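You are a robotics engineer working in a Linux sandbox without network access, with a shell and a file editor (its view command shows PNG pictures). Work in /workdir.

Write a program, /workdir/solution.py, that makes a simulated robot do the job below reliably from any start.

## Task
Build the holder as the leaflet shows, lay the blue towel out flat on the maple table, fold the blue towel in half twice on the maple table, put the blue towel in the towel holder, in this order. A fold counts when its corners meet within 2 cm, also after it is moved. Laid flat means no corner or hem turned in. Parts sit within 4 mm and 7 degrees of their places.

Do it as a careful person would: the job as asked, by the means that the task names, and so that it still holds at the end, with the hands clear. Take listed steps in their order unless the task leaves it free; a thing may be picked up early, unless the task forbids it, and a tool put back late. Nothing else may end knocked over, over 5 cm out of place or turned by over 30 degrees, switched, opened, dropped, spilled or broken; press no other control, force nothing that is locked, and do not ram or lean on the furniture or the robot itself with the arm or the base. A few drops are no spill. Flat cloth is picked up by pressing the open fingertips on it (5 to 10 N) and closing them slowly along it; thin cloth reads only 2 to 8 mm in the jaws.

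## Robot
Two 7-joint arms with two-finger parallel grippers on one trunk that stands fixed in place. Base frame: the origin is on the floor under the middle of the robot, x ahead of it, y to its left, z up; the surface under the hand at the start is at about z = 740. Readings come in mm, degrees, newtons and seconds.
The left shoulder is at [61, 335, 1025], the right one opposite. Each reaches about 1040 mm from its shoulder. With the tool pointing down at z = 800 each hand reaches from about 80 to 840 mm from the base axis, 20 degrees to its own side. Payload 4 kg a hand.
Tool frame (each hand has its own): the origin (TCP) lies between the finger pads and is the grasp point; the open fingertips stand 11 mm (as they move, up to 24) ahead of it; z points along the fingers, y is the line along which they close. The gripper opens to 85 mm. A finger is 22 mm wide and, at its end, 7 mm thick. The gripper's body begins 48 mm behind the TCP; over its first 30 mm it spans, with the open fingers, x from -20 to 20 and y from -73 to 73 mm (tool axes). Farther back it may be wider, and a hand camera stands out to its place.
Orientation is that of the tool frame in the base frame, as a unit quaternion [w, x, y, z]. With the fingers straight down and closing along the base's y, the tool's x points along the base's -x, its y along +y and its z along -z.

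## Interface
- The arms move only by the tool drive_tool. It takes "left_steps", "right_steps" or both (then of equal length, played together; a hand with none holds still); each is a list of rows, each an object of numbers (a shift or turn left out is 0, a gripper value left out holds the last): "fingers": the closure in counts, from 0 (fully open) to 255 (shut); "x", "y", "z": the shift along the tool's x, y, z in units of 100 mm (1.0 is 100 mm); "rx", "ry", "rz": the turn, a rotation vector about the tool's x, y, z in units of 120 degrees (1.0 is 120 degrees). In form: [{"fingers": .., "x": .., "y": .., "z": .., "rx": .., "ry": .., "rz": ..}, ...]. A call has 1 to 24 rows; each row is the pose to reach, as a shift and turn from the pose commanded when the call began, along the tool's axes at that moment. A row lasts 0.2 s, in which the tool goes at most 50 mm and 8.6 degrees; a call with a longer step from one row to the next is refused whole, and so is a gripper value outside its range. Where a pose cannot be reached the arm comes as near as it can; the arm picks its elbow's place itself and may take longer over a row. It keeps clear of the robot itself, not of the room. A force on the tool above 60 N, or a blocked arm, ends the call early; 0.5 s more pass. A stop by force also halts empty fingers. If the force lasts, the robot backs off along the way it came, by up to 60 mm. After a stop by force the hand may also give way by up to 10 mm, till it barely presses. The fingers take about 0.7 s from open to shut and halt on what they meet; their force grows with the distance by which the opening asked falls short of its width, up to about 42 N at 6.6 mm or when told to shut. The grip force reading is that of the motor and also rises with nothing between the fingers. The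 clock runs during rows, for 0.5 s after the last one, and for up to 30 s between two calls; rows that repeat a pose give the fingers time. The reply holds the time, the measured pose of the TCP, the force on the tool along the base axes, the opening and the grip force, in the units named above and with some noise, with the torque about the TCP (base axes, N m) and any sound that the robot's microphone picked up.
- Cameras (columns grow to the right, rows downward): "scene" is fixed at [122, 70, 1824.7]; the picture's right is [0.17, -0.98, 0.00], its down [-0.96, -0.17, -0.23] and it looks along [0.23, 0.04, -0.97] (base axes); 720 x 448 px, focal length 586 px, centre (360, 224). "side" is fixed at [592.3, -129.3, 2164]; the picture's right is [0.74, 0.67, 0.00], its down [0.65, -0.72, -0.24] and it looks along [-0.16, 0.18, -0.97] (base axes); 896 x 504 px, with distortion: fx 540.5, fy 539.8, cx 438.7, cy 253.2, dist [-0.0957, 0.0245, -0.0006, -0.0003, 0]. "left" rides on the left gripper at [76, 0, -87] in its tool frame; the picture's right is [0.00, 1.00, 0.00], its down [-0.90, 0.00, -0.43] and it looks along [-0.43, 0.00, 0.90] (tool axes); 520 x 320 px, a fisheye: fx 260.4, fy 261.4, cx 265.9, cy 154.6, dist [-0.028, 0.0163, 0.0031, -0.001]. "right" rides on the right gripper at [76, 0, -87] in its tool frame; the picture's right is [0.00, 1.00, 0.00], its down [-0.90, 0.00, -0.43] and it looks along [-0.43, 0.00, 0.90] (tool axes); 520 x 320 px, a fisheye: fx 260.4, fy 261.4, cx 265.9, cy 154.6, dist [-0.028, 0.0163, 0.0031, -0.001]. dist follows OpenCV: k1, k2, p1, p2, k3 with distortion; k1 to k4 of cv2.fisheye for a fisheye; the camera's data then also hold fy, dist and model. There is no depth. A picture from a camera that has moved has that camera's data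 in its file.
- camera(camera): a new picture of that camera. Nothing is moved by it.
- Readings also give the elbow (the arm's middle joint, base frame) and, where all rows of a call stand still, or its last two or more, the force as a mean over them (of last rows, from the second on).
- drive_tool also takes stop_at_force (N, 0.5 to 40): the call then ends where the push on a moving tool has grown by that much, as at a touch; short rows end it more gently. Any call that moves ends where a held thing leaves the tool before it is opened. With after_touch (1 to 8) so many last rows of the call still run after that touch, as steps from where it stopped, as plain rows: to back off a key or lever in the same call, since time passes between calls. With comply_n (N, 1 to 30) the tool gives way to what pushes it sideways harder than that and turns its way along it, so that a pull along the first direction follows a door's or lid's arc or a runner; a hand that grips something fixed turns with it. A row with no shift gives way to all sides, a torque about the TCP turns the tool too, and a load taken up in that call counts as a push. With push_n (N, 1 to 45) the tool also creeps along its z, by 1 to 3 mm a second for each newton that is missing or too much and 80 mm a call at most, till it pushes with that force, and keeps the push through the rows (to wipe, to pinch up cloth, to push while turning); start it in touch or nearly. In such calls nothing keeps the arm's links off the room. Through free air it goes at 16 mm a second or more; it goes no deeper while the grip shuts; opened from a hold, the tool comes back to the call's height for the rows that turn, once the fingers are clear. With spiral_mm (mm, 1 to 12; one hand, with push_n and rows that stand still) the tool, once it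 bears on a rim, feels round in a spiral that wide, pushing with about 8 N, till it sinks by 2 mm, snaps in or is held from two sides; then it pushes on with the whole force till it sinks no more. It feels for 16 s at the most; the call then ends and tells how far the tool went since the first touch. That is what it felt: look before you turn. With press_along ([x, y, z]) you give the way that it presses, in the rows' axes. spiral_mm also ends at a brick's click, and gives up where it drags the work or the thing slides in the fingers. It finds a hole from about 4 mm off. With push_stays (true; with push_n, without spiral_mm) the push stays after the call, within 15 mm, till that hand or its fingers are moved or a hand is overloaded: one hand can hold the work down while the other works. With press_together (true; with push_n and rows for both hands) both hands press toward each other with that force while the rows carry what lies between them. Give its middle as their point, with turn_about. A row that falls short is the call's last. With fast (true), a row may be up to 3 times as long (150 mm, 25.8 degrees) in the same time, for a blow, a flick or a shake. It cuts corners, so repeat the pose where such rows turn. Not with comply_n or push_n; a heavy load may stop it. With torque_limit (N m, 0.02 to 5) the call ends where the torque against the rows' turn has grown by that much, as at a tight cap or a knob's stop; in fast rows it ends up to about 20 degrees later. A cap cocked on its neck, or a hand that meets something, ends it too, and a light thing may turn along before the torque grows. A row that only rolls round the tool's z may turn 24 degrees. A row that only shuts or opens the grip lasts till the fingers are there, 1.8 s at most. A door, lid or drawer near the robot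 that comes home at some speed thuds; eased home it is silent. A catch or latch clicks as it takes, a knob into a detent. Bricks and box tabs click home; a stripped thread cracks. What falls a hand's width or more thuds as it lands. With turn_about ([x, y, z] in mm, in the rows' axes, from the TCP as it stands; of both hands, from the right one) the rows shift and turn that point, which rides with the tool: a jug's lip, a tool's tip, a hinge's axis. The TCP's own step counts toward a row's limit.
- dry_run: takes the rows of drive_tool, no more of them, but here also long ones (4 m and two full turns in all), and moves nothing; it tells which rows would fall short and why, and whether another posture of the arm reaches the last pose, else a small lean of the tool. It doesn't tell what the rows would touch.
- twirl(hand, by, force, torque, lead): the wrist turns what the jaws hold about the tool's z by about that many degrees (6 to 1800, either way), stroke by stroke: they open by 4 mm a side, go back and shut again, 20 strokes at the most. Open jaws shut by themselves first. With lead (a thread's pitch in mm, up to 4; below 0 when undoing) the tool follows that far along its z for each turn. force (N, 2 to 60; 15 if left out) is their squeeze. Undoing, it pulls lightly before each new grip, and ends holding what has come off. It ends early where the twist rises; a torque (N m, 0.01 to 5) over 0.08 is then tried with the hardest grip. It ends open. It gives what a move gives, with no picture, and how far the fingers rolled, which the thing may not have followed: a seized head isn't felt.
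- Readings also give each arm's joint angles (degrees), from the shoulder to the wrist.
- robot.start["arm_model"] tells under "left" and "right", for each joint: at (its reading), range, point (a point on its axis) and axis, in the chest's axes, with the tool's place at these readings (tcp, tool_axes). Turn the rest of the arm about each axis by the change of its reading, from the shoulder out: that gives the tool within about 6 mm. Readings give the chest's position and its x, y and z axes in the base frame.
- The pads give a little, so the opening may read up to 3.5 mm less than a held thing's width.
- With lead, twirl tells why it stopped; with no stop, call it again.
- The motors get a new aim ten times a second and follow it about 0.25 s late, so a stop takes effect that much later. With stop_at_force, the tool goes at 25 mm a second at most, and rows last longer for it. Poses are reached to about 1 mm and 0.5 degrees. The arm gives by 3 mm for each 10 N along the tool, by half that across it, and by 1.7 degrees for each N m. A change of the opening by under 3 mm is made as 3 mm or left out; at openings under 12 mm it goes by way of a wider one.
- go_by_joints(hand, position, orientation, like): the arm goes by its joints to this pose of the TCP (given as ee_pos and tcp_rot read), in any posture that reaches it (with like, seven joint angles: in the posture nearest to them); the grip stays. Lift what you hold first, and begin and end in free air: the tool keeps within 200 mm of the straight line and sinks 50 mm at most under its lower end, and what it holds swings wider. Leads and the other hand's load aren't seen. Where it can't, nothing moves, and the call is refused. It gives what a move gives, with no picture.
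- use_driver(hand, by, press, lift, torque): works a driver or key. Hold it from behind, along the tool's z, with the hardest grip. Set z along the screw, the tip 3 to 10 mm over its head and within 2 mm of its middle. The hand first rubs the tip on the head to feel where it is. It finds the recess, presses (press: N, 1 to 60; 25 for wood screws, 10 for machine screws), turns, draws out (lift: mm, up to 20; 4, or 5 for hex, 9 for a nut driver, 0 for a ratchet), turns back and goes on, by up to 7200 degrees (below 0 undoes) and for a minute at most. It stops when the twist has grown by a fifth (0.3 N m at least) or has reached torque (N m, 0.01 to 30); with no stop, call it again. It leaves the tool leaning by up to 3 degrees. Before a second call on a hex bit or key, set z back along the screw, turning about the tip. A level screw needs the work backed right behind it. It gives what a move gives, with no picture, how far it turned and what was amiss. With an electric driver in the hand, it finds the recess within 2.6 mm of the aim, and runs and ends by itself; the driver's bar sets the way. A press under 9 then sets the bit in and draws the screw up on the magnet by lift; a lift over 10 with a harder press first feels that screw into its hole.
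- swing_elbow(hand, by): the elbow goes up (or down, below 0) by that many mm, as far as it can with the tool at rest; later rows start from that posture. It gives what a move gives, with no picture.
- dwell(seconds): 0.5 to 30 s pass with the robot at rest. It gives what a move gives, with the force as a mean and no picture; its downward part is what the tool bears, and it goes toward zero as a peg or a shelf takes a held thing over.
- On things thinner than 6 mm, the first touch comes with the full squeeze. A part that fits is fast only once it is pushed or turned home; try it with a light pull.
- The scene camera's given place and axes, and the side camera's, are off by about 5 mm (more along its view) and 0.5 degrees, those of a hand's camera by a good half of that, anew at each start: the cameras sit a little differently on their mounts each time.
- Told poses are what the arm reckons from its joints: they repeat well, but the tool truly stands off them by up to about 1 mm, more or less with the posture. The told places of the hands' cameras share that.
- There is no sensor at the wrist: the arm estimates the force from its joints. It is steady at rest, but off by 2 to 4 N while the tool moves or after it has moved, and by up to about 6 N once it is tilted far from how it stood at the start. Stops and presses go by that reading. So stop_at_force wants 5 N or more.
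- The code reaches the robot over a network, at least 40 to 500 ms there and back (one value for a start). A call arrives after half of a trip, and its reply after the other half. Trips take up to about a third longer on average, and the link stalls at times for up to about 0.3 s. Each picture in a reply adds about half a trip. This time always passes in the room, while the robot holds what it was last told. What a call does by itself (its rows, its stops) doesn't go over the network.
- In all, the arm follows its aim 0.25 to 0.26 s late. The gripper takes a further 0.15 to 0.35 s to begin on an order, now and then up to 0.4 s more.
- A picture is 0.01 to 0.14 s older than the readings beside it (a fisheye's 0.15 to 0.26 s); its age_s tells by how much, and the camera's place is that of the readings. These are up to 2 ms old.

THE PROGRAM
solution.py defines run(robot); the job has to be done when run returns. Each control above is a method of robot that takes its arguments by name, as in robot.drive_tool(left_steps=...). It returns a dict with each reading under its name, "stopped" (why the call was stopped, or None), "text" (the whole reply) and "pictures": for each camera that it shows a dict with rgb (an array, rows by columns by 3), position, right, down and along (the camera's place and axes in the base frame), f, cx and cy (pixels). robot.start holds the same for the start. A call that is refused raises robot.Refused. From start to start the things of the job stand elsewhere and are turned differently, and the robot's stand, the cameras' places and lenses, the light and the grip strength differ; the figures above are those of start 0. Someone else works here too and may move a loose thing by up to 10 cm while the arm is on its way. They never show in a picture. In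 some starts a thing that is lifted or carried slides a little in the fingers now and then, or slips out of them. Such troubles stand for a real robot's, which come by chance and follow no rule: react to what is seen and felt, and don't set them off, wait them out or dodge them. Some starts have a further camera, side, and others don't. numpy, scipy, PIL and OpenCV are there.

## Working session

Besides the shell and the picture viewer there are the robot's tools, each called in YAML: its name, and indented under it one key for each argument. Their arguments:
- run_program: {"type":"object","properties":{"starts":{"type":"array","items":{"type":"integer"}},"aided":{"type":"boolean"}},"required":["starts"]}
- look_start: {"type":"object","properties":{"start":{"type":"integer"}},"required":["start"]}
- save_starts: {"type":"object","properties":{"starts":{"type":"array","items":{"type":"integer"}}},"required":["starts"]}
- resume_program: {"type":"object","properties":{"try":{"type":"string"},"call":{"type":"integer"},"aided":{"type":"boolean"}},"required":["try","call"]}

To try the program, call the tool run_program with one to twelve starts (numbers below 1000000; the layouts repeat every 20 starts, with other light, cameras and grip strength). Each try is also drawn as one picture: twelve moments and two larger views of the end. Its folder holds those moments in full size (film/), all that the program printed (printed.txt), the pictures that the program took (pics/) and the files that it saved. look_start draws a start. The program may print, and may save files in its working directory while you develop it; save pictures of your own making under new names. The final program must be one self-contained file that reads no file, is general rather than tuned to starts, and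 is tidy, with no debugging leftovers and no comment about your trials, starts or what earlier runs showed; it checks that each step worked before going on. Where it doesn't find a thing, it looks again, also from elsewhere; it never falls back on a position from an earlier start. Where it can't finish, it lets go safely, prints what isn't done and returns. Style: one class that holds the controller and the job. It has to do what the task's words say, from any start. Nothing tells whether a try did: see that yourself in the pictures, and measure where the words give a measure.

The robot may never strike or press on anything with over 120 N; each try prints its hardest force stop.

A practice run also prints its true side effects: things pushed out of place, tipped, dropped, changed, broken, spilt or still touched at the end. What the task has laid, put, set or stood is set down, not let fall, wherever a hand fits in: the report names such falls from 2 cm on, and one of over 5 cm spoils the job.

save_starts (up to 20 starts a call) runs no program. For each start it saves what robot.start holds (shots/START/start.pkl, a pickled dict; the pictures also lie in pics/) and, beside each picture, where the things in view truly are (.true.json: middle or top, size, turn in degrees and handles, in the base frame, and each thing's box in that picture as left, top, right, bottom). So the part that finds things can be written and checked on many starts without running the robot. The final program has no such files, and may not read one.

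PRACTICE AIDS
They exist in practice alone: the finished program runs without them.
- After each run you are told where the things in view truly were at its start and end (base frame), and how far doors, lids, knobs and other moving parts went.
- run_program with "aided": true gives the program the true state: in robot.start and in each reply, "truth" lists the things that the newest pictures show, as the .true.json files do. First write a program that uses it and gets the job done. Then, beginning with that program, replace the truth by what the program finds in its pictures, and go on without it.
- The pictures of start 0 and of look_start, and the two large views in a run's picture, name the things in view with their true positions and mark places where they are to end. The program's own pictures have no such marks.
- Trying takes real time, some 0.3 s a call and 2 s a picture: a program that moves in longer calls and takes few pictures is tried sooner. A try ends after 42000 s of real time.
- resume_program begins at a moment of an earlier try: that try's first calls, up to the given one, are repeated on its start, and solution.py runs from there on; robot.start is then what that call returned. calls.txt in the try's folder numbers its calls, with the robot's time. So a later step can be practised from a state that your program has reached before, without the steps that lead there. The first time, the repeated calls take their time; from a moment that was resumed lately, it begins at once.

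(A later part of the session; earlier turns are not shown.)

```bash
cd /workdir; cat src/e_towel.py
```

```text
    # ------------------------------------------------------------------ handling the towel

    def towel_view(self, hand, y):
        xy = (470, y + 110) if hand == 'left' else (385, y - 110)
        return self.vantage(hand, xy, 1170, -180, 0, 14)

    def see_towel(self):
        """Look for the towel with both hands, beside the holder first, and note how much table is free for it."""
        holder = max(local(self.base, a * BASE[0] / 2, BASE[1] / 2)[1] for a in (-1, 1))
        apart = max(0, 300 - (self.at['left'] - self.at['right'])[1]) / 2
        for aside in (0, apart) if apart else ():
            self.go({hand: self.at[hand] + pose([0, side * aside, max(0, CLEAR - self.at[hand][2])], 0)
                     for hand, side in HANDS.items()})
        for y in holder + np.array([230, 30, 400]):
            for hand in sorted(HANDS, key=lambda hand: HANDS[hand] * (self.at[hand][1] - y)):
                self.travel({hand: self.towel_view(hand, y)}, widths={hand: OPEN}, hold=1)
            towel = self.towel_in([self.look(hand) for hand in HANDS])
            if towel:
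                board = cv2.erode(towel.other.astype(np.uint8), np.ones((5, 5))) > 0
                board &= (abs(GRID[..., 0] - 400) < 160) & (GRID[..., 1] > holder + 300)
                self.lane = holder, min(GRID[board][:, 1].min(initial=holder + 500) - 4, self.lane[1] if self.lane else np.inf)
                return towel
        raise RuntimeError('the towel was not found')

    def footing(self, hand, xy, yaw, splay=0.0, z=TABLE):
        """The pose in which both fingertips touch down here, the wrist leaning to its own side or as its reach demands."""
        splay *= -HANDS[hand] * np.sin(np.radians(yaw))
        aims = [pose([*xy, z + 11 * abs(np.sin(np.radians(pitch)))], yaw, pitch)
                for pitch in sorted(range(-40, 41, 2), key=lambda pitch: abs(pitch - splay))]
        return next((aim for aim in aims if REACH[0] + 3 < self.posture(hand, aim)[1] < REACH[1] - 3), aims[0])

    def stroke(self, outward, start, end, push):
        """Shut or open the fingers along the cloth while they press on it; only the outward one moves, if there is one."""
        self.press(outward, push)
        widths = np.interp(np.arange(1, 12), [0, 8], [start, end])
        paths = {hand: [self.at[hand] + pose((drawn_back(width) - drawn_back(start)) * self.axes(hand)[:, 2]
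                                             + np.append(way, 0) * (width - start) / 2, 0)
                        for width in widths] for hand, way in outward.items()}
        if not self.play(paths, dict.fromkeys(outward, widths), push_n=push):
            self.grip(outward, end)

    def touch(self, aims, width):
        """Set the fingertips down at this opening."""
        self.travel({hand: aim + pose([0, 0, 45], 0) for hand, aim in aims.items()}, widths=dict.fromkeys(aims, width))
        self.go({hand: aim + pose(drawn_back(width) * frame(*aim[3:])[:, 2], 0) for hand, aim in aims.items()},
                step=8, stop_at_force=9)

    def pinch(self, aims, outward, width=PINCH, least=1.0):
        """Pinch up a ridge of cloth with each of these hands; one that reads too thin is smoothed out again."""
        outward = {hand: outward[hand] for hand in aims}
        self.touch(aims, width)
        self.stroke(outward, width, 0, 7)
        self.say('closed')
        self.shift(aims, [0, 0, 40], step=10)
        self.say('pinched')
        if min(map(self.width, aims)) < least:
            self.shift(aims, [0, 0, -38], step=10)
            self.stroke(outward, 0, width, 5)
            raise InterruptedError(self.tip(next(iter(aims)))[:2])
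        self.held.update(dict.fromkeys(aims, 1.0))

    def lay(self, ends, toward, drop, brush, start=1.0, low=22):
        """Bring the hanging towel down along a curve on which its lower hem trails over the table."""
        def curve(u, above=0):
            high = start * (1 - u)
            return {hand: end + pose([*(-(drop + brush) * high ** 1.6 * toward), drop * high + low * u + above], 0)
                    for hand, end in ends.items()}
        if start == 1:
            self.go(curve(0, 25), step=22, ease=True, hold=3)
        self.go(curve(0), step=16)
        self.trace(curve, step=20, ease=True)

    def wipe(self, ends):
        """Let the hanging towel down in front of the table and draw it over the edge, which opens its lower hem."""
        for x, z, pitch in ((-10, 260, 28), (-20, 120, 30), (55, 120, 20), (135, 120, 0)):
            self.go({hand: pose([EDGE + x, end[1], TABLE + z], end[3], pitch) for hand, end in ends.items()},
                    step=20 if x < 0 else 14, ease=x < 0)

    def unpinch(self, ends, outward, width=PINCH + 6):
        """Set the pinched ridge down inward, so that the flap beyond it lies outward, and smooth it out."""
        self.held = {}
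        self.go({hand: end + pose([*(-15 * outward[hand]), 3], 0) for hand, end in ends.items()}, step=6)
        self.stroke({hand: 1.5 * way for hand, way in outward.items()}, 0, width, 4)
        self.shift(ends, [0, 0, 70], step=20)

    def corner_grip(self, hand, end, line, place):
        """The pose for pinching a hem's end, and the yaw that turns the hem onto the line at its new place."""
        xy = end.xy + INSET * end.into + (PINCH / 2 + 9 if end.score > 0.6 else 15) * end.along
        turn = wrap(bearing(-HANDS[hand] * line) - bearing(end.along))
        easy = (self.easy_yaw(hand, place) + self.easy_yaw(hand, xy) + turn) / 2
        yaw = wrap(bearing(line) + 90, easy, 180)
        return self.footing(hand, xy, yaw - turn), yaw

    def clearest_hem(self, towel, rng):
        """The length of the hem to lift the towel by, its end for each hand, and whether it is a far hem with open corners."""
        choices = []
        for length, shown, *pair in hems(towel):
            ends = dict(zip(HANDS, sorted(pair, key=lambda end: end.xy @ [0.7, -1])))
            scores = [end.score for end in pair]
            far = length == TOWEL[0] and pair[0].into[0] < -0.5
            beyond = 2 * any(np.linalg.norm(end.xy - self.shoulder[hand][:2]) > 860 or end.xy[0] < EDGE + 5
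                             for hand, end in ends.items())
            merit = sum(scores) + min(shown / length, 1) + 0.4 * (far and scores[1] > 0.6) - beyond + rng.normal(0, 0.03)
            choices.append((merit, length, ends, far and min(scores) > 0.85))
        return max(choices, key=lambda choice: choice[0])[1:]

    def spread(self, length, ends):
        """Lift the towel by the ends of a hem, stretch that and lay the towel down."""
        self.say(f'{length} ' + ' '.join(f'{c.xy} {c.score:.2f} a{bearing(c.along):.0f} i{bearing(c.into):.0f}' for c in ends.values()), [])
        line = np.array([0, 1] if length == TOWEL[0] else [-1, 0])
        toward = np.rint(heading(bearing(line) + wrap(bearing(ends['right'].into) - bearing(ends['right'].along)) + 180))
        drop, gap = sum(TOWEL) - length - INSET, length - 92
        middle = np.array([400, np.mean(self.lane)])
        place = middle + toward * 0.45 * drop
        grips = {hand: self.corner_grip(hand, end, line, place + HANDS[hand] * line * gap / 2) for hand, end in ends.items()}
        outward = {hand: -end.along for hand, end in ends.items()}
        if np.linalg.norm((grips['left'][0] - grips['right'][0])[:2]) < 200:
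            first, second = sorted(HANDS, key=lambda hand: -ends[hand].score)
            self.use(first)
            self.pinch({first: grips[first][0]}, {first: (0, 0)})
            outward[second] = 0, 0
        self.pinch({hand: grips[hand][0] for hand in HANDS if hand not in self.held}, outward)

        def held(xy, gap, up=0):
            return {hand: self.footing(hand, xy + side * line * gap / 2, grips[hand][1], 16) + pose([0, 0, up], 0)
                    for hand, side in HANDS.items()}
        self.carry(held(middle, min(gap, np.linalg.norm((self.at['left'] - self.at['right'])[:2])), drop + 25), step=25, ease=True)
        if not self.go(held(middle, gap, drop + 25), step=5, stop_at_force=6):
            gap = (self.at['left'] - self.at['right'])[:2] @ line - 4
        self.say(f'gap {gap:.0f}')
        aims = held(place, gap)
        if toward[0] > 0:
            self.wipe(aims)
        self.lay(aims, toward, drop, 50, 0.47 if toward[0] > 0 else 1)
        self.unpinch(aims, {hand: side * line for hand, side in HANDS.items()})

    def unroll(self, towel):
        """Drag the towel toward the robot under the fingertips, which rolls out what is tucked under its far side."""
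        ends = {hand: self.footing(hand, (max(towel.middle[0] - 150, EDGE + 25), towel.middle[1] + side * 115), -180)
                for hand, side in HANDS.items()}
        self.touch({hand: end + pose([140, 0, 0], 0) for hand, end in ends.items()}, 0)
        self.press(HANDS, 6)
        self.shift(HANDS, [-140, 0, 0], step=10, push_n=6)
        self.say('dragged')
        self.shift(HANDS, [0, 0, 70], step=20)

    def measures(self, towel, length, width):
        """Whether the towel lies as an oblong of this size."""
        sides = np.roll(towel.sides, -int(towel.sides[1] > towel.sides[0]))
        return towel.stray < 11 and np.all(abs(sides - [length, width, length, width]) < 14)

    def flatten(self):
        """Spread the towel till it lies flat. Gives it as seen then."""
        rng, dragged = np.random.default_rng(0), False
        for _ in range(self.moves):
            towel = self.see_towel()
            if self.measures(towel, *TOWEL):
                return towel
            length, ends, ready = self.clearest_hem(towel, rng)
            dragged = not (dragged or ready) and towel.cloth.sum() * CELL ** 2 > 0.62 * np.prod(TOWEL)
            try:
                self.unroll(towel) if dragged else self.spread(length, ends)
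            except InterruptedError:
                self.say('SLIPPED')
                self.set_down()
        raise RuntimeError('the towel did not come to lie flat')

    def fold(self, towel, toward, end, splays, shift, insets, width, least=1.0):
        """Pinch the line across the towel's middle at both its ends, lift it and lay the towel down doubled."""
        corners = np.roll(towel.corners, int(abs(unit(towel.corners[1] - towel.corners[0]) @ toward) < 0.7), 0)
        right, left = sorted(((corners[0] + corners[1]) / 2, (corners[2] + corners[3]) / 2), key=sum)
        length = (corners[1] - corners[0] + corners[2] - corners[3]) / 2
        line = unit(unit(left - right) + heading(wrap(bearing(length) + 90, bearing(left - right), 180)))
        middle = (left + right) / 2 - shift * toward
        spans = (towel.outline - middle)[abs((towel.outline - middle) @ unit(length)) < width / 2 + 8] @ line
        aims, ends = {}, {}
        for hand, side in HANDS.items():
            offset, z = np.mean(spans[side * spans > 0]) - side * insets[hand], TABLE + 11 * np.sin(np.radians(splays[hand]))
            xy = middle + offset * line
            yaw = wrap(bearing(-side * line), self.easy_yaw(hand, xy))
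            aims[hand] = pose([*xy, z], yaw, splays[hand])
            ends[hand] = pose([*(end + offset * abs(toward[::-1])), z], 90 * round(yaw / 90), splays[hand])
        drop = (np.linalg.norm(length) - width) / 2
        self.pinch(aims, dict.fromkeys(aims, (0, 0)), width, least)
        self.shift(aims, [0, 0, drop - 15], step=20)
        self.cn('hung')
        self.lay(ends, toward, drop, 70, low=8)
        self.say('low'); self.cn('low')
        self.grip(aims, 30)
        if width > PINCH:
            self.shift(aims, [0, 0, 10], step=10)
            self.shift(aims, [*(45 * toward), 10], step=10)
        self.shift(aims, [0, 0, 70], step=20)

    def relay(self, towel, outward, place, toward, z, width=82, inset=12):
        hand, drop = 'right', TOWEL[0] / 2 - width - inset
        edge = max((towel.corners + np.roll(towel.corners, -1, 0)) / 2, key=lambda middle: middle @ outward)
        way = unit(edge - towel.middle)
        xy, turn = edge - (inset + width / 2) * way, wrap(bearing(toward) - bearing(way))
        yaw = wrap(bearing(toward) + 90, (self.easy_yaw(hand, place) + self.easy_yaw(hand, xy) + turn) / 2, 180)
        end = self.footing(hand, place - (width / 2 - 15) * toward, yaw, z=z + 4)
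        self.use(hand)
        self.pinch({hand: self.footing(hand, xy, yaw - turn)}, {hand: (0, 0)}, width)
        self.shift([hand], [0, 0, drop + 60], step=20)
        self.cn('hung')
        self.lay({hand: end}, toward, drop, 45)
        self.say('low', [hand]); self.cn('low')
        self.held = {}
        self.go({hand: end + pose([*(-15 * toward), 3], 0)}, step=6)
        self.say('low', [hand]); self.cn('..')
        self.stroke({hand: toward}, 0, width, 4)
        self.say('low', [hand]); self.cn('..')
        self.shift([hand], [0, 0, 70], step=20)
```

```bash
cd /workdir; cat src/d_build.py; cat src/y_dev.py; cat src/lab.py; cat e33.py e42.py
```

```text
    # ------------------------------------------------------------------ building the holder

    def slat_place(self, name):
        """Where a slat belongs on the base as last seen."""
        base, top = self.base, TABLE + BASE[2]
        if name == 'cross':
            return standing(CROSS, local(base, NOTCH_OFFSET), top, base.yaw + 90)
        return standing(SIDE, local(base, 0, GROOVE_OFFSET if name == 'left' else -GROOVE_OFFSET), top - GROOVE[2], base.yaw)

    def see_base(self, views):
        """Find the base in the views, and with it the mount of a camera not yet calibrated. True if it was found."""
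        view = views[-1]
        guesses = [(self.base.middle[:2], self.base.yaw)] if self.base else []
        for xy, yaw in chain(guesses, oblongs(overhead(view, view.walnut, TABLE + BASE[2]), BASE, 20, 0.4)):
            known, mount = self.base, self.mount[view.hand]
            self.base = standing(BASE, xy, TABLE, yaw)
            slats = [self.slat_place(name) for name in self.seated]
            if self.fit(self.base, views, slats, view.hand not in self.calibrated, (9, 9, 9, 6, 6, 4, 3, 2.5, 2.5)) > 0.7:
                return True
            self.base, self.mount[view.hand] = known, mount
            for other in views:
                self.aim(other)
        return False

    def find_base(self, hand, yaw=None):
        """Look for the base where it was, then from higher up along the table."""
        places = [(np.array([380.0, y]), 1180) for y in (-200, -50, -350, 150)]
        self.use(hand)
        for xy, height in ([(self.base.middle[:2], 1060)] if self.base else []) + places:
            for _ in range(2):
                self.travel({hand: self.vantage(hand, xy, height, yaw)}, hold=1)
                if not self.see_base([self.look(hand)]):
                    break
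                if height < 1100 and np.linalg.norm(self.base.middle[:2] - xy) < 30:
                    return
                xy, height = self.base.middle[:2], 1060
        raise RuntimeError('the base of the holder was not found')

    def calibrate(self, hand):
        """Learn how the hand's camera sits from views of the base with the hand turned and shifted."""
        for _ in range(3):
            self.find_base(hand)
            views = []
            for yaw, across in ((-260, 0), (-180, 80), (-180, -80), (-100, 0)):
                aim = self.vantage(hand, local(self.base, 0, across), 1035, self.base.yaw + yaw)
                if self.reaches(hand, aim):
                    self.travel({hand: aim}, hold=1)
                    views.append(self.look(hand))
            if self.see_base(views):
                self.calibrated.add(hand)
                return
        raise RuntimeError('a camera could not be calibrated')

    def inspect(self, slat):
        """Three views across a slat, from the hand that is nearer to it."""
        hand, xy = 'left' if slat.middle[1] > 0 else 'right', slat.middle[:2]
        self.use(hand)
        yaw = wrap(slat.yaw - 90, self.easy_yaw(hand, xy), 180)
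        views = []
        for slant in (-21, 0, 21):
            self.travel({hand: self.vantage(hand, xy, 1030, yaw, slant, 14)}, widths={hand: OPEN}, hold=1)
            views.append(self.look(hand))
        return views

    def find_slat(self, size, near):
        """Look for a slat of this size near a place, then all along the table. Gives it and the others seen."""
        for spot in (near, *(np.array([380.0, y]) for y in (500, 300, 100, -100, -300))):
            hand = 'left' if spot[1] > 0 else 'right'
            self.use(hand)
            self.travel({hand: self.vantage(hand, spot, 1150, -180)}, widths={hand: OPEN}, hold=1)
            slats = self.see_slats([self.look(hand)]) or [standing(size, spot, TABLE, 0)]
            guess = min(slats, key=lambda slat: np.linalg.norm(slat.middle[:2] - spot))
            for _ in range(3):
                slats = self.see_slats(self.inspect(guess))
                slat = min((slat for slat in slats if slat.size == size), default=None,
                           key=lambda slat: np.linalg.norm(slat.middle[:2] - near) - 400 * slat.score)
                if slat is None:
                    break
                if np.linalg.norm((slat.middle - guess.middle)[:2]) < 45 and abs(wrap(slat.yaw - guess.yaw, 0, 180)) < 20:
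                    return slat, [other for other in slats if other is not slat]
                guess = slat
        raise RuntimeError('a slat was not found')

    def stand(self, size):
        """Where on the base the left hand leaves a slat for the right one."""
        return standing(size, local(self.base, 0, 50), TABLE + BASE[2], self.base.yaw)

    def plan(self, hand, slat, name, along=0.0):
        """The most upright grip on the slat's faces with which the hand brings it to its seat, else to the stand."""
        goals = [(name, False)] + [(name, True)] * (name == 'cross') if (hand, name) != ('left', 'right') else []
        for goals in (goals, [('stand', False)] * (hand == 'left')):
            for pitch, yaw, (goal, turned) in product(sorted(range(-36, 29, 2), key=abs), (-180, 0), goals):
                plan = SimpleNamespace(grip=pose([along, 0, slat.size[2] / 2 - BITE], yaw, pitch), size=slat.size,
                                       goal=goal, turned=turned)
                tilts = (-6, 6) if goal in HANDS else (0,)
                aims = [self.holding(hand, thing, plan.grip) + pose([0, 0, up], 0, tilt)
                        for thing, some in ((slat, (0,)), (self.target(plan), tilts))
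                        for up, tilt in product((-5, max(0, CARRY - foot(thing))), some)]
                if all(self.reaches(hand, aim, 5) and abs(self.posture(hand, aim)[0] - 180 - aim[3]) < 162 for aim in aims):
                    return plan
        return None

    def target(self, plan):
        seat = self.stand(plan.size) if plan.goal == 'stand' else self.slat_place(plan.goal)
        return standing(seat.size, seat.middle[:2], foot(seat), seat.yaw + 180 * plan.turned)

    def grasp(self, hand, thing, grip, width, depth):
        """Move in along the fingers and close on a slat that is this wide. True if the hand has it."""
        aim = self.holding(hand, thing, grip)
        back = pose(-frame(*aim[3:])[:, 2], 0)
        self.travel({hand: aim + (depth + 14) * back}, widths={hand: min(width + 14, OPEN)})
        if not self.go({hand: aim}, step=8, stop_at_force=10):
            self.go({hand: self.at[hand] + 3 * back})
        if np.linalg.norm(self.at[hand][:3] - aim[:3]) < 8:
            self.grip([hand], 0)
            if abs(self.width(hand) - width) < 4.5:
                self.held[hand] = width - 6
                return True
        self.let_go(hand, width)
        return False

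    def let_go(self, hand, width=SIDE[1]):
        self.grip([hand], min(width + 14, OPEN))
        self.shift([hand], -(BITE + 25) * self.axes(hand)[:, 2], step=25)

    def lift(self, hand, thing):
        """Raise a grasped slat to where it clears the others and the towel."""
        self.shift([hand], [0, 0, CARRY - foot(thing)], step=14, ease=True)

    def crowding(self, slat, others):
        """The direction in which a lying slat has to move for the fingers to fit beside it, if any."""
        across = heading(slat.yaw + 90)
        for side, other in product((1, -1), others):
            beside = slat.middle[:2] + side * np.outer(np.arange(0, slat.size[2] / 2 + 42, 4), across)
            if other.axes[2, 2] > 0.7 and inside(other, beside, 6).any():
                return -side * across
        return None

    def nudge(self, hand, slat, toward):
        """Press on the slat, on its upper edge if it stands steeply, and drag it."""
        steep = abs(slat.axes[2, 2]) > 0.6
        spot = slat.middle + slat.axes @ (np.sign(slat.axes[2]) * slat.size / 2 * [0, 1, steep])
        aim = pose(spot + [*(4 * toward * steep), 0], wrap(slat.yaw, self.easy_yaw(hand, spot), 180))
        self.travel({hand: aim + pose([0, 0, 20], 0)}, widths={hand: 0})
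        self.go({hand: aim - pose([0, 0, 10], 0)}, step=4, stop_at_force=6)
        self.shift([hand], [*(toward * (70 if steep else 45)), 0], step=3, push_n=8 if steep else 12)
        self.shift([hand], [0, 0, 40])

    def turn_upright(self, giver, taker, slat, name, end):
        """Pick a lying slat up by its edges and pass it to the other hand. Gives that hand's plan."""
        side, face = 1 if taker == 'left' else -1, np.sign(slat.axes[2, 1])
        meeting = standing(slat.size, (410, self.base.middle[1] + 215), CARRY,
                           20 * side + 90 * (1 + face * side), 0, 45 * face)
        depth = 4 + drawn_back(slat.size[2])
        for along, pitch, yaw in product((32 * end, -32 * end), sorted(range(-20, 21, 4), key=abs), (-180, 0)):
            edges = pose([along, -face * depth, 0], yaw, pitch, -90 * face * np.cos(np.radians(yaw)))
            plan = self.plan(taker, meeting, name, -along)
            if plan and all(self.reaches(giver, self.holding(giver, thing, edges), -35) for thing in (slat, meeting)):
                break
        else:
            return None
        if not self.grasp(giver, slat, edges, slat.size[2], depth):
            return None
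        self.lift(giver, slat)
        self.go({giver: self.holding(giver, meeting, edges)}, step=30, ease=True)
        taken = self.grasp(taker, meeting, plan.grip, SIDE[1], BITE + 25)
        if not taken:
            self.go({giver: self.holding(giver, standing(slat.size, meeting.middle[:2], TABLE - 2, meeting.yaw, 0, 90 * face), edges)},
                    step=8, stop_at_force=9)
        self.let_go(giver, slat.size[2])
        self.use(taker)
        return plan if taken else None

    def approach(self, hand, plan):
        """Carry the held slat to the base, and see where the base is now."""
        over = standing(plan.size, local(self.base, 45, 135), CARRY, self.target(plan).yaw)
        self.go({hand: self.holding(hand, over, plan.grip)}, step=35, ease=True, hold=1)
        if not self.see_base([self.look(hand)]):
            self.find_base(hand, self.at[hand][3])
        self.say(f'base {self.base.middle[:2]} {self.base.yaw:.2f}', [hand])

    def seat_slat(self, hand, plan):
        """Lower the held slat into its place by feel. True if it is there."""
        seat = self.target(plan)
        depth = rim = {'cross': 48.0, 'stand': 0.0}.get(plan.goal, GROOVE[2])

        def aim(along, across, height, tilt=0.0):
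            xy = local(seat, along + seat.size[2] / 2 * np.sin(np.radians(tilt)), across)
            return self.holding(hand, standing(seat.size, xy, foot(seat) + rim + height, seat.yaw, tilt), plan.grip)

        def lower(along, across=0.0, end=-depth - 3):
            """Come down at this offset till the slat bears, and tell how far under the rim that is."""
            self.go({hand: aim(along, across, end)}, step=4, stop_at_force=9)
            return aim(0, 0, 0)[2] - self.tip(hand)[2]

        def hop(sunk, along):
            self.play({hand: [self.at[hand] + pose([0, 0, 2], 0), aim(along, 0, 2 - sunk)]})
            return lower(along)

        if plan.goal == 'stand':
            self.go({hand: aim(0, 0, 30)}, step=30, ease=True)
            lower(0, 0, -12)
            return True
        aside = 17 * np.sign((self.base.middle - seat.middle)[:2] @ heading(seat.yaw + 90))
        self.go({hand: aim(7, aside, 30)}, step=30, ease=True)
        for lead, wide in ((1, 3.5), (-1, 5.0), (1, 7.0), (-1, 9.0)):
            # Setting the slat down beside its seat levels it in the fingers and gives the rim's height.
            rim -= lower(7 * lead, aside, -14)
            self.say(f'rim {rim:.1f}', [hand])
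            self.shift([hand], [0, 0, 4])
            sweep = np.interp(np.arange(15), [0, 7, 12, 14], [-wide, wide, -wide, 0])
            if plan.goal == 'cross':
                self.play({hand: [aim(7 * lead, -wide, 3), *(aim(7 * lead, across, -3.5) for across in sweep)]})
                sunk = lower(7 * lead)
                self.say(f'swept {sunk:.1f}', [hand])
                offsets = SEARCH if sunk > 16 else ()
            else:
                back, tilt = -lead * 3 * wide, lead * 6
                self.play({hand: [aim(back, -wide, 3, tilt), *(aim(back, across, -3.5, tilt) for across in sweep),
                                  aim(back, 0, -8, tilt), aim(back / 2, 0, -8, tilt), aim(0, 0, -8, tilt),
                                  aim(lead, 0, -8, tilt / 2)]})
                sunk = lower(lead)
                self.say(f'swept {sunk:.1f}', [hand])
                offsets = lead * np.arange(3.5, 14, 2.5) if sunk > 3 else ()
            for along in offsets:
                if sunk < depth - 2.5:
                    sunk = hop(sunk, along)
                    self.say(f'hop {along} {sunk:.1f}', [hand])
            if sunk >= depth - 2.5:
                return True
            self.shift([hand], [0, 0, sunk + 12], step=10)
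            self.go({hand: aim(-7 * lead, aside, 10)})
        lower(0, aside, -14)
        return False

    def pick_slat(self, name, slat, others, misses):
        """Take the slat as it stands or lies, or else move it to lie better. Gives the hand that has it and its plan."""
        hand, other = ('left', 'right') if slat.middle[1] > 120 else ('right', 'left')
        on_base = inside(self.base, slat.middle[:2])
        away = self.crowding(slat, others + [self.slat_place(seated) for seated in self.seated])
        self.use(hand)
        if slat.axes[2, 2] > 0.96 and misses % 3 < 2:
            plan = self.plan(hand, slat, name)
            if not plan or not self.grasp(hand, slat, plan.grip, SIDE[1], BITE):
                return hand, None
            if on_base and slat.size == SIDE:
                self.shift([hand], [0, 0, TABLE + BASE[2] + 30 - foot(slat)], step=14, ease=True)
            else:
                self.lift(hand, slat)
                self.approach(hand, plan)
            return hand, plan
        if abs(slat.axes[2, 2]) < 0.6 and away is None and misses % 3 < 2:
            plan = self.turn_upright(hand, other, slat, name, (-1) ** misses)
            if plan:
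                self.approach(other, plan)
            return other, plan
        rising = slat.axes[:2, 2] * np.sign(slat.axes[2, 2])
        if away is None and 0.1 < abs(slat.axes[2, 2]) < 0.98:
            away = -unit(rising)
        elif away is None:
            away = heading(wrap(slat.yaw, 0, 180) - 90 * np.sign(slat.middle[1] - self.base.middle[1] - 200))
        self.nudge(hand, slat, away)
        return hand, None

    def install(self, name):
        """Bring a slat to its seat, wherever it stands or has fallen."""
        size, near, misses, passed = self.slat_place(name).size, np.array([380.0, 540.0]), 0, False
        for _ in range(16):
            if passed or inside(self.base, near, 40):
                self.find_base('right')
            slat, others = (self.stand(size), []) if passed else self.find_slat(size, near)
            misses = misses + 1 if np.linalg.norm(slat.middle[:2] - near) < 6 and not passed else 0
            near, passed = slat.middle[:2], False
            try:
                hand, plan = self.pick_slat(name, slat, others, misses)
                if plan:
                    there = self.seat_slat(hand, plan)
                    near, misses, passed = self.tip(hand)[:2], -1, plan.goal == 'stand'
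                    self.let_go(hand)
                    if there and not passed:
                        return self.seated.append(name)
            except InterruptedError as slip:
                near, misses = slip.args[0], -1
                self.say('SLIPPED')
                self.set_down()
        raise RuntimeError('a slat did not go into its place')

    def build_holder(self):
        for hand in ('right', 'left'):
            self.calibrate(hand)
        for name in ('right', 'left', 'cross'):
            self.install(name)


import pickle, time, sys
np.set_printoptions(precision=1, suppress=True, linewidth=200)
class Spy:
    def __init__(s, robot):
        s.r = robot; s.Refused = robot.Refused; s.start = robot.start; s.n = 0; s.calls = 0; s.truth = robot.start.get('truth'); s.T = time.time(); s.last = None
        if 'left_ee_pos' not in s.start or 'chest position' not in s.start: s.start = s.dwell(seconds=0.5)
    def camera(s, camera):
        r = s.r.camera(camera=camera); s.n += 1; s.calls += 1; c = dict(r['pictures'][camera])
        if 'truth' in r: c['truth'] = s.truth = r['truth']
        c['reading'] = s.last and {k: v for k, v in s.last.items() if k not in ('pictures', 'text', 'arm_model', 'truth')}
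        pickle.dump(c, open(f'p{s.n:03d}_{camera}_{sys._getframe(2).f_code.co_name.replace("_", "")}.pkl', 'wb')); return r
    def __getattr__(s, name):
        def f(**k):
            r = getattr(s.r, name)(**k); s.calls += 1
            if 'left_ee_pos' in r: s.last = r
            with open('log.txt', 'a') as o: o.write(f"#{s.calls} {sys._getframe(1).f_code.co_name} { {a: b for a, b in k.items() if 'steps' not in a} } {r['text']}\n")
            return r
        return f
class Dev(TowelJob):
    def say(s, tag, hs=HANDS):
        r = s.reading
        with open('say.txt', 'a') as o: print(tag, f"#{s.robot.calls} t{r['clock']:.0f}({time.time()-s.robot.T:.0f})", (r['stopped'] or '')[:7], *[f"{h[0]}: {s.tip(h)} F{r[h+'_contact_force']} w{r[h+'_grip_width']}" for h in hs], file=o)
    inject = 0; rng = None
    def play(s, paths, widths=None, **k):
        h = next(iter(paths)); who = sys._getframe(3).f_code.co_name + sys._getframe(4).f_code.co_name
        if s.inject and h in s.held and s.held[h] > 2 and not k and not widths and len(paths[h]) > 4:
            s.rng = s.rng or np.random.default_rng(int(s.robot.start['left_ee_pos'][0] * 1000 + s.robot.start['pictures']['left']['f'] * 100))
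            if s.rng.random() < 0.3:
                s.inject -= 1; i = int(s.rng.integers(2, len(paths[h]))); w = s.held.pop(h) + 6
                TowelJob.play(s, {h: paths[h][:i + 1]}, {h: [0] * (i - 1) + [w + 12] * 2}); s.say('INJECT', [h]); s.held = {}
                raise InterruptedError(s.tip(h)[:2])
        return TowelJob.play(s, paths, widths, **k)
    def true(s, name, cam=None):
        if cam: s.robot.camera(cam)
        return [t for t in s.robot.truth if t['name'] == name]
    def layout(s):
        B = s.true('slat board')[0]['centre']
        L = [(360,461),(397,461),(392,469),(395,462),(367,467),(367,461),(390,461),(380,465),(380,415),(371,460),(369,470),(405,469),(380,468),(364,569),(359,466),(409,411),(384,466),(372,567),(396,462),(385,520)]
        return int(np.argmin(np.linalg.norm(np.array(L) - B[:2], axis=1)))
    def towel_in(s, views, *a):
        t = TowelJob.towel_in(s, views, *a); T = s.true('blue towel') if s.robot.truth else []
        m = f'SEE p{s.robot.n} ' + (f'stray {t.stray:.0f} sides {t.sides.round()} mid {t.middle.round()}' if t else 'none')
        if T:
            C = np.array(T[0]['own_corners']); d = lambda i, j: round(float(np.linalg.norm(C[i] - C[j])))
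            m += f" | open {T[0]['lies_open']} top {T[0]['top_z']:.0f} L {d(0,3)} {d(1,2)} S {d(0,1)} {d(2,3)} D {d(0,2)} {d(1,3)} {(C - [0,0,740]).astype(int).tolist()}".replace(', ', ',')
        s.say(m, []); return t
    def cn(s, tag='', cam='scene'):
        r = s.robot.r.camera(camera=cam); T = [t for t in r['truth'] if t['name'] == 'blue towel']
        if not T: s.say(tag + ' unseen', []); return None
        C = np.array(T[0]['own_corners']); d = lambda i, j: round(float(np.linalg.norm(C[i] - C[j])))
        s.say(f"{tag} open {T[0]['lies_open']} top {T[0]['top_z']:.0f} L {d(0,3)} {d(1,2)} S {d(0,1)} {d(2,3)} D {d(0,2)} {d(1,3)} {(C - [0,0,740]).astype(int).tolist()}".replace(', ', ','), []); return C
    def load(s, mounts):
        s.mount = {h: np.array(m) for h, m in mounts.items()}; s.calibrated = set(HANDS); s.robot.truth = s.robot.r.camera(camera='scene')['truth']
        B = [t for t in s.true('towel holder') if 'centre' in t][0]; s.base = standing(BASE, B['centre'][:2], TABLE, B['yaw'] + 90)
def run(robot):
    J = Dev(Spy(robot)); k = J.layout(); J.say(f'layout {k}', []); J.moves = 6
    try:
        try: J.build_holder(); J.say('BUILT', [])
        except RuntimeError as e: J.say(f'FAILED {e!r}'); J.set_down()
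        finally: open('mount.txt', 'w').write(repr({h: m.tolist() for h, m in J.mount.items()}))
        t = J.flatten(); J.say('FLAT', [])
        J.fold(t, np.array([0, 1.]), np.array([t.middle[0], J.lane[0] + 290]), PINCH, 1.0, -3); t = J.see_towel()
        for _ in range(2):
            try: J.fold(t, np.array([1., 0]), np.array([450, t.middle[1]]), 66, 3.0); break
            except InterruptedError: J.say('SLIPPED'); J.set_down(); t = J.see_towel()
        t = J.see_towel(); J.say('FOLDED', [])
        side, w, inset, roll = [(1, 84, 10, 0), (1, 70, -8, 3.5), (-1, 84, 10, 0), (1, 84, 10, 0), (1, 70, -8, 3.5), (-1, 70, -8, 3.5)][k % 6]
        J.say(f'VARIANT {side} {w} {inset}', [])
        J.stow(t, np.array([0, side]), w, inset, roll)
        J.travel({'right': J.vantage('right', J.base.middle[:2], 1100, -180)}, widths={'right': OPEN}, hold=1); J.towel_in([J.look('right')], 765)
    except (RuntimeError, InterruptedError) as e: J.say(f'FAILED {e!r}'); print('FAILED', e)
def run(robot):
    J = Lab(Spy(robot)); J.load(MOUNT); t = J.see_towel(); J.shots = ['right']
    J.relay(t, np.array([0, 1.]), np.array([430, 130.]), np.array([1., 0]), TABLE, 82, 28); t = J.see_towel()
    J.relay(t, np.array([1., 0]), np.array([400, 150.]), np.array([0, 1.]), TABLE, 82, 38); t = J.see_towel()
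    J.sheet(6)
    print(re.sub(r' F\[.*?\]| #\d+ t\d+\(\d+\)| l: .*?w[\d.]+', '', open('say.txt').read()))
import recat: src/lab.py: No such file or directory
```

```bash
cd /workdir; grep -n calibrated src/*.py; cat lab.py; cat ts.sh; cat mock.py; cat t14.py; cat lg.py; ls runs | tail -30; cat e40.py e41.py e39.py
```

```text
src/a_head.py:5:with the two hand cameras, which are first calibrated on the holder's base.
src/d_build.py:12:        """Find the base in the views, and with it the mount of a camera not yet calibrated. True if it was found."""
src/d_build.py:19:            if self.fit(self.base, views, slats, view.hand not in self.calibrated, (9, 9, 9, 6, 6, 4, 3, 2.5, 2.5)) > 0.7:
src/d_build.py:51:                self.calibrated.add(hand)
src/d_build.py:53:        raise RuntimeError('a camera could not be calibrated')
src/y_dev.py:55:        s.mount = {h: np.array(m) for h, m in mounts.items()}; s.calibrated = set(HANDS); s.robot.truth = s.robot.r.camera(camera='scene')['truth']
class Lab(Dev):
    ims = []
    def snap(s, hand, tag, box=(130, 390, 120, 320)):
        c = s.robot.r.camera(camera=hand)['pictures'][hand]['rgb'][box[2]:box[3], box[0]:box[1]]
        im = cv2.resize(np.ascontiguousarray(c[..., ::-1]), None, fx=1.25, fy=1.25, interpolation=cv2.INTER_CUBIC)
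        cv2.putText(im, tag, (3, 14), 0, 0.5, (0, 0, 255), 1, cv2.LINE_AA); s.ims.append(im)
    def sheet(s, cols, name='sheet.png'):
        ims = s.ims + [0 * s.ims[0]] * (-len(s.ims) % cols)
        cv2.imwrite(name, np.vstack([np.hstack(ims[i:i + cols]) for i in range(0, len(ims), cols)]))
    def aimj(s, hand, edge, out, gap, width, roll=0, yaw=None, pitch=None):
        """gap: how far the outer finger's inner face stands outside the edge"""
        xy = edge + (gap - width / 2) * out
        yaw = wrap(bearing(out) + 90, s.easy_yaw(hand, xy), 180) if yaw is None else yaw
        aim = s.footing(hand, xy, yaw)
        if pitch is not None: aim[4] = pitch; aim[2] = TABLE + 11 * abs(np.sin(np.radians(pitch)))
        aim[5] = -roll * out @ heading(aim[3] + 90)
        return aim
    def truetowel(s):
        """towel of the last look"""
        return s.see_towel()
    def geom(s, towel, toward, end, spots, splay):
        corners = np.roll(towel.corners, int(abs(unit(towel.corners[1] - towel.corners[0]) @ toward) < 0.7), 0)
        right, left = sorted(((corners[0] + corners[1]) / 2, (corners[2] + corners[3]) / 2), key=sum)
        length = (corners[1] - corners[0] + corners[2] - corners[3]) / 2
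        line = unit(unit(left - right) + heading(wrap(bearing(length) + 90, bearing(left - right), 180)))
        aims, ends = {}, {}
        for hand, inset in spots.items():
            offset = HANDS[hand] * (np.linalg.norm(left - right) / 2 - inset)
            xy = (left + right) / 2 + offset * line
            yaw = wrap(bearing(-HANDS[hand] * line), s.easy_yaw(hand, xy)); z = TABLE + 11 * np.sin(np.radians(splay))
            aims[hand] = pose([*xy, z], yaw, splay); ends[hand] = pose([*(end + offset * toward[::-1]), z], 90 * round(yaw / 90), splay)
        return aims, ends, np.linalg.norm(length)
    shots = False
    def say(s, tag, hs=HANDS):
        Dev.say(s, tag, hs)
        if s.shots and tag in ('closed', 'pinched', 'low'):
            for h in s.shots: s.snap(h, f'{tag} {h} {s.width(h)}')
    def stroke(s, outward, start, end, push):
        if s.shots and end == 0:
            s.press(outward, push)
            for h in s.shots: s.snap(h, f'touch {h}')
        Dev.stroke(s, outward, start, end, push)
#!/bin/bash
# ts.sh run starts... : towel story
r=$(printf %03d $1); shift
for s in "$@"; do echo "== $s"; grep -E "^(SEE|SLIPPED|BUILT|FLAT|FOLDED|FAILED|hung|laid|over|390|270|closed|pinched|w |low|dragged|VARIANT)" runs/${r}_start$s/say.txt | sed -E 's/ F\[[^]]*\]//g; s/ t[0-9]+\([0-9]+\)//; s/ +/ /g; s/ [lr]: \[[^]]*\]//g; s/ mid \[[^]]*\]//; s/ a-?[0-9]+ i-?[0-9]+//g; s/\. / /g; s/\.\]/]/g' | awk '/^(closed|pinched|w |low|dragged|390|270|BUILT|FLAT|FOLDED|VARIANT|SLIPPED)/{printf "%s; ", $0; next} {print}' | tail -n +${FROM:-1}; done
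"""Kinematic stand-in for smoke tests: python mock.py layout [layout...]"""
import sys,os,pickle,json,glob,numpy as np,cv2,importlib.util,io,contextlib,traceback
from scipy.spatial.transform import Rotation as Ro
sp=importlib.util.spec_from_file_location('sol','/workdir/solution.py'); S=importlib.util.module_from_spec(sp); sp.loader.exec_module(S)
class Mock:
    class Refused(Exception): pass
    def __init__(s,n):
        st=pickle.load(open(f'/workdir/shots/{n}/start.pkl','rb')); T={}
        for f in glob.glob(f'/workdir/shots/{n}/**/*.true.json',recursive=True):
            j=json.load(open(f))
            for t in (j if isinstance(j,list) else j['things']):
                if 'centre' in t: T[(t['name'],tuple(t['centre']))]=t
        s.T=list(T.values()); s.P={}
        for i,t in enumerate(s.T):
            sz={'towel holder':S.BASE,'side slat':S.SIDE,'cross slat':S.CROSS,'slat board':(290,140,12)}.get(t['name'])
            if sz: s.P[i]=S.standing(sz,t['centre'][:2],752 if sz[1]==10 else 740,t['yaw']+90)
            if t['name']=='towel holder': s.base=s.P[i]
        s.towel=S.standing((392,275,2),(390,[t for t in s.T if t['name']=='blue towel'][0]['centre'][1]),740,88)
        s.H={h:dict(p=np.array(st[h+'_ee_pos']),R=np.diag([-1.,1,-1]),w=85.,yaw=0.,held=None) for h in S.HANDS}
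        for h in S.HANDS: s.H[h]['R']=S.frame(-180); s.H[h]['yaw']=-180.
        s.t=0; s.calls=0; s.pics=0; s.start=s.read(); s.start['truth']=s.truth()
    def truth(s):
        for i,p in s.P.items(): s.T[i]=dict(s.T[i],centre=p.middle.round().tolist(),yaw=p.yaw-90,tilt=0)
        return s.T
    def read(s,stopped=None):
        r={'stopped':stopped,'text':'','clock':s.t,'chest position':[0,0,1025]}
        for h,H in s.H.items():
            sh=np.array([61,335 if h=='left' else -335,1025]); w=H['p']-309*H['R'][:,2]; q=S.bearing(w-sh)-180-H['yaw']
            far=np.linalg.norm(w-sh); lean=np.degrees(np.arccos((w-sh)[2]/far)-np.arccos(np.clip((421**2+far**2-314**2)/(842*far),-1,1)))
            if s.calls>3 and lean<3: print('   MOCK lean',h,round(lean),H['p'].round(),s.calls)
            if s.calls>3 and (abs(q)>178 or not 262<np.linalg.norm(w-sh)<712): print('   MOCK reach',h,round(q),round(np.linalg.norm(w-sh)),H['p'].round())
            r.update({h+'_ee_pos':H['p'].tolist(),h+'_tcp_rot':np.roll(Ro.from_matrix(H['R']).as_quat(),1).tolist(),h+'_grip_width':H['w'],h+'_contact_force':[0,0,0],h+'_elbow':sh.tolist(),h+'_joint angles':[0,20,0,0,0,0]+[q if h=='left' else -q]})
        return r
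    def dwell(s,seconds): s.t+=seconds; return s.read()
    def drive_tool(s,stop_at_force=None,push_n=None,**k):
        stopped=None; s.calls+=1
        for h,H in s.H.items():
            rows=k.get(h+'_steps')
            if not rows: continue
            assert 1<=len(rows)<=24; p0,R0=H['p'].copy(),H['R'].copy()
            for r in rows:
                p=p0+R0@np.array([r['x'],r['y'],r['z']])*100; R=R0@Ro.from_rotvec(np.array([r['rx'],r['ry'],r['rz']])*120,degrees=True).as_matrix()
                if np.linalg.norm(p-H['p'])>50.01*(3 if k.get('fast') else 1) or S.angle_between(R,H['R'])>8.61*(3 if k.get('fast') else 1): raise s.Refused(f'step {np.linalg.norm(p-H["p"])} {S.angle_between(R,H["R"])}')
                H['p'],H['R']=p,R; H['yaw']=S.wrap(Ro.from_matrix(R*[-1,1,-1]).as_euler('ZXY',degrees=True)[0],H['yaw']); tip=p+24*R[:,2]
                if 'fingers' in r:
                    H['w']=85*(1-r['fingers']/255)
                    if H['w']>11: H['held']=None
                    elif H['held'] is None:
                        for P in s.P.values():
                            if P.size[1]==10 and np.linalg.norm((P.middle-tip)[:2])<8 and tip[2]<815: H['held']=(P,tip[2]-P.middle[2]); H['rel']=R.T@P.axes
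                    H['w']=10. if H['held'] else max(H['w'],2.5)
                if H['held']:
                    P,dz=H['held']; P.middle=tip-[0,0,dz]; P.axes=R@H['rel']; P.yaw=S.bearing(P.axes[:,0]); d=(P.middle-s.base.middle)@s.base.axes
                    if stop_at_force:
                        floor=(747 if np.hypot(d[0],abs(d[1])-98)<2 else 753 if abs(abs(d[1])-98)<2 else 759) if P.size==S.SIDE else (759 if np.hypot(d[0]-110,d[1])<2 else 783 if abs(d[0]-110)<2 else 807)
                        e=floor-(P.middle[2]-P.size[2]/2)
                        if e>0: H['p'][2]+=e; P.middle[2]+=e; stopped='force'; break
            if push_n: H['p'][2]+=742-(H['p']+24*H['R'][:,2])[2]
        s.t+=0.2*max(len(k.get(h+'_steps',[])) for h in S.HANDS)+0.7
        return s.read(stopped)
    def camera(s,camera):
        s.pics+=1
        if camera not in s.H: return {'pictures':{camera:{}},'truth':s.truth()}
        H=s.H[camera]; R=H['R']; A=R@np.array([[0,1,0],[-0.9015,0,-0.4328],[-0.4328,0,0.9015]]).T; o=H['p']+R@[76,0,-87]
        x,y=np.meshgrid((np.arange(520)-260)/260,(np.arange(320)-160)/260); a=np.hypot(x,y)+1e-9; D=np.dstack([x/a*np.sin(a),y/a*np.sin(a),np.cos(a)])@A.T
        at=lambda z:o+D*((z-o[2])/np.minimum(D[...,2],-1e-3))[...,None]
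        im=np.zeros((320,520,3))+[215,180,120]; G=at(742); m=S.inside(s.towel,G[...,:2]); im[m]=[60,110,170]
        im[m&(((G[...,:2]-s.towel.middle[:2])@S.heading(s.towel.yaw+90)+120)%39.5<13)]=[215,210,195]
        for P in sorted(s.P.values(),key=lambda P:(P.size[1]==10,-np.linalg.norm(P.middle-o))):
            im[S.hits(P,o,o+D)]=[225,220,205] if P.size[1]==140 else [80,50,32]; G=at(P.middle[2]+P.size[2]/2)[...,:2]
            if P.size[1]!=140: im[S.inside(P,G)]=[150,105,75]
            if P.size==S.SIDE: im[S.inside(S.standing((12,10,1),S.local(P,110),0,P.yaw),G)]=[40,25,15]
            if P.size==S.BASE:
                for sg in (1,-1): im[S.inside(S.standing(S.GROOVE,S.local(P,0,sg*98),0,P.yaw),G)]=[40,22,15]
        return {'truth':s.truth(),'pictures':{camera:dict(rgb=im.astype(np.uint8),position=o,right=A[:,0],down=A[:,1],along=A[:,2],f=260,fy=260,cx=260,cy=160,dist=[0,0,0,0])}}
os.makedirs('/tmp/mock',exist_ok=True); os.chdir('/tmp/mock')
for n in sys.argv[1:]:
    m=Mock(int(n)); out=io.StringIO()
    try:
        with contextlib.redirect_stdout(out): S.run(m)
    except Exception: out.write('CRASH '+traceback.format_exc()[-900:])
    L=out.getvalue().split('\n'); bad=[i for i,l in enumerate(L) if 'CRASH' in l]
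    print(n,'t',round(m.t),'calls',m.calls,'pics',m.pics,*(L if os.environ.get('V') else [l for l in L if 'MOCK' in l or 'FAIL' in l or 'ot done' in l][:4]+(L[bad[0]:] if bad else [])),sep='\n' if bad or os.environ.get('V') else ' ')
from tc import *
ims=[]
for run,st,i in eval(sys.argv[1]):
    J=job(run,int(st)); fs=sorted(glob.glob(f'runs/{run:03d}_start{st}/p*.pkl'))
    for h in HANDS:
        f=[f for f in fs if h in f][0]; J.develop(h,pickle.load(open(f,'rb')))
    fs=[f for f in fs if 'seetowel' in f][2*i:2*i+2]
    cs=[pickle.load(open(f,'rb')) for f in fs]; vs=[J.develop(h,c) for h,c in zip(HANDS,cs)]; t=J.towel_in(vs)
    T=[x for x in cs[1].get('truth',[]) if x['name']=='blue towel']; y=t.middle[1]; k=float(sys.argv[2]) if len(sys.argv)>2 else 1.1
    im=show(J,vs,[c['rgb'] for c in cs],t,k=k,yr=(y-240,y+240),xr=(230,640),true=T[0]['own_corners'] if T else None)
    for p in t.outline: im[np.clip(int((640-p[0])*k),0,im.shape[0]-1),np.clip(int((y+240-p[1])*k),0,im.shape[1]-1)]=(0,0,255)
    ims.append(im[:int(408*k),:int(478*k)])
grid(ims,min(len(ims),3))
import sys,re,numpy as np
from scipy.spatial.transform import Rotation as R
run,st,a,b=map(int,sys.argv[1:5]); hs=sys.argv[5:] or ['left']
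for blk in re.split(r'(?m)^(?=#\d+ )',open(f'/workdir/runs/{run:03d}_start{st}/log.txt').read())[1:]:
    n=int(blk.split()[0][1:])
    if not a<=n<=b: continue
    g=lambda k:eval(re.search(k+r': (.*)',blk).group(1)); o=[]
    for h in hs:
        M=R.from_quat(np.roll(g(h+'_tcp_rot'),-1)).as_matrix(); y,r,p=R.from_matrix(M*[-1,1,-1]).as_euler('ZXY',degrees=True)
        o.append(f"{h[0]}{(g(h+'_ee_pos')+24*M[:,2]).round().astype(int).tolist()} {y:.0f},{-p:.0f},{r:.0f} F{np.round(g(h+'_contact_force')).astype(int).tolist()} w{g(h+'_grip_width')}".replace(', ',','))
    extra=[l[:130] for l in blk.split('\n')[1:] if l and not l.startswith(('left_','right_','chest'))]
    print(n,re.search(r'\{(.*?)\}',blk).group(1).replace("'",'')[:22],g('clock'),*o,*extra)
048_start130
048_start131
048_start132
048_start133
048_start134
048_start135
048_start136
048_start137
048_start138
048_start139
049_start128
050_start128
051_start128
052_start140
052_start141
052_start142
052_start143
052_start144
052_start145
052_start146
052_start147
052_start148
052_start149
052_start150
052_start151
053_start128
054_start128
055_start128
056_start128
057_start128
def run(robot):
    J = Lab(Spy(robot)); J.load(MOUNT); hand = 'right'; J.use(hand)
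    def C(): return np.array([t for t in robot.camera(camera='scene')['truth'] if t['name'] == 'blue towel'][0]['own_corners'])[:, :2]
    def L(c): return np.array([np.linalg.norm(c[0] - c[3]), np.linalg.norm(c[1] - c[2])]).round()
    for width, force, inset, y, pitch in ((84, 7, 16, 120, 0), (84, 7, 16, 135, 0), (84, 20, 30, 120, 0), (84, 3, 16, 110, 0), (66, 7, 16, 120, 0), (66, 20, 16, 132, 0), (84, 7, 26, 120, 14),
                                   (48, 7, 16, 120, 0), (48, 20, 16, 132, 0), (84, 7, 60, 120, 0)):
        aim = pose([352 + inset, y, TABLE + 11 * np.sin(np.radians(pitch))], 0 if pitch else -180, pitch)
        if pitch: aim[3:5] = -180, -pitch
        if J.at[hand][2] > 800: J.touch({hand: aim}, width)
        else: J.go({hand: aim + pose([0, 0, 12], 0)}, widths={hand: width}, hold=2); J.go({hand: aim + pose(drawn_back(width) * frame(*aim[3:])[:, 2], 0)}, step=8, stop_at_force=9)
        a = C(); J.stroke({hand: (0, 0)}, width, width - 30, force); b = C(); J.snap(hand, f'{width} {force} {inset} {L(b) - L(a)}'); st = J.reading['stopped']
        J.stroke({hand: (0, 0)}, width - 30, width, force); d = C(); J.snap(hand, f'after {L(d)}')
        print(width, force, inset, y, pitch, 'at', L(a), 'in', L(b) - L(a), 'after', L(d), d.ravel(), st)
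        J.shift([hand], [0, 0, 14])
    J.sheet(6)
def run(robot):
    J = Lab(Spy(robot)); J.load(MOUNT); t = J.see_towel(); J.shots = HANDS
    J.fold(t, np.array([0, 1.]), np.array([t.middle[0], np.mean(J.lane) + 85]), {'left': 28, 'right': 0}, 3, {'left': 15, 'right': 18}, 82)
    for h in HANDS: J.snap(h, 'end', (60, 460, 12, 320)); J.ims[-1] = cv2.resize(J.ims[-1], (325, 250))
    t = J.see_towel(); J.say('FOLDED', []); J.shots = ['right']
    J.relay(t, np.array([0, 1.]), 34, 5); t = J.see_towel(); J.sheet(5)
    print(re.sub(r' F\[.*?\]| #\d+ t\d+\(\d+\)', '', open('say.txt').read()))
import re
def run(robot):
    J = Lab(Spy(robot)); J.load(MOUNT); hand = 'right'; J.use(hand)
    def C(): return np.array([t for t in robot.camera(camera='scene')['truth'] if t['name'] == 'blue towel'][0]['own_corners'])[:2, :2]
    for force, step, pitch in ((7, 5, 0), (7, 1, 0), (2, 5, 0), (2, 1, 0), (20, 5, 0), (20, 1, 0), (40, 3, 0), (7, 5, 20), (20, 5, 20), (7, 15, 0)):
        c = C(); xy = c.max(0) + [16, 16]
        aim = pose([*xy, TABLE + 11 * np.sin(np.radians(pitch))], -180, pitch)
        if J.at[hand][2] > 800: J.touch({hand: aim}, 0)
        else: J.go({hand: aim + pose([0, 0, 12], 0)}); J.go({hand: aim}, step=8, stop_at_force=9)
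        J.press([hand], force); a = C(); z = J.tip(hand)[2]
        J.shift([hand], [15, 0, 0], step=step, push_n=force); b = C()
        J.shift([hand], [-15, 0, 0], step=step, push_n=force); d = C()
        print(force, step, pitch, f'z{z:.1f}', 'at', a.ravel(), 'in', (b - a).ravel(), 'out', (d - b).ravel(), J.reading['stopped'])
        J.shift([hand], [0, 0, 14])
```

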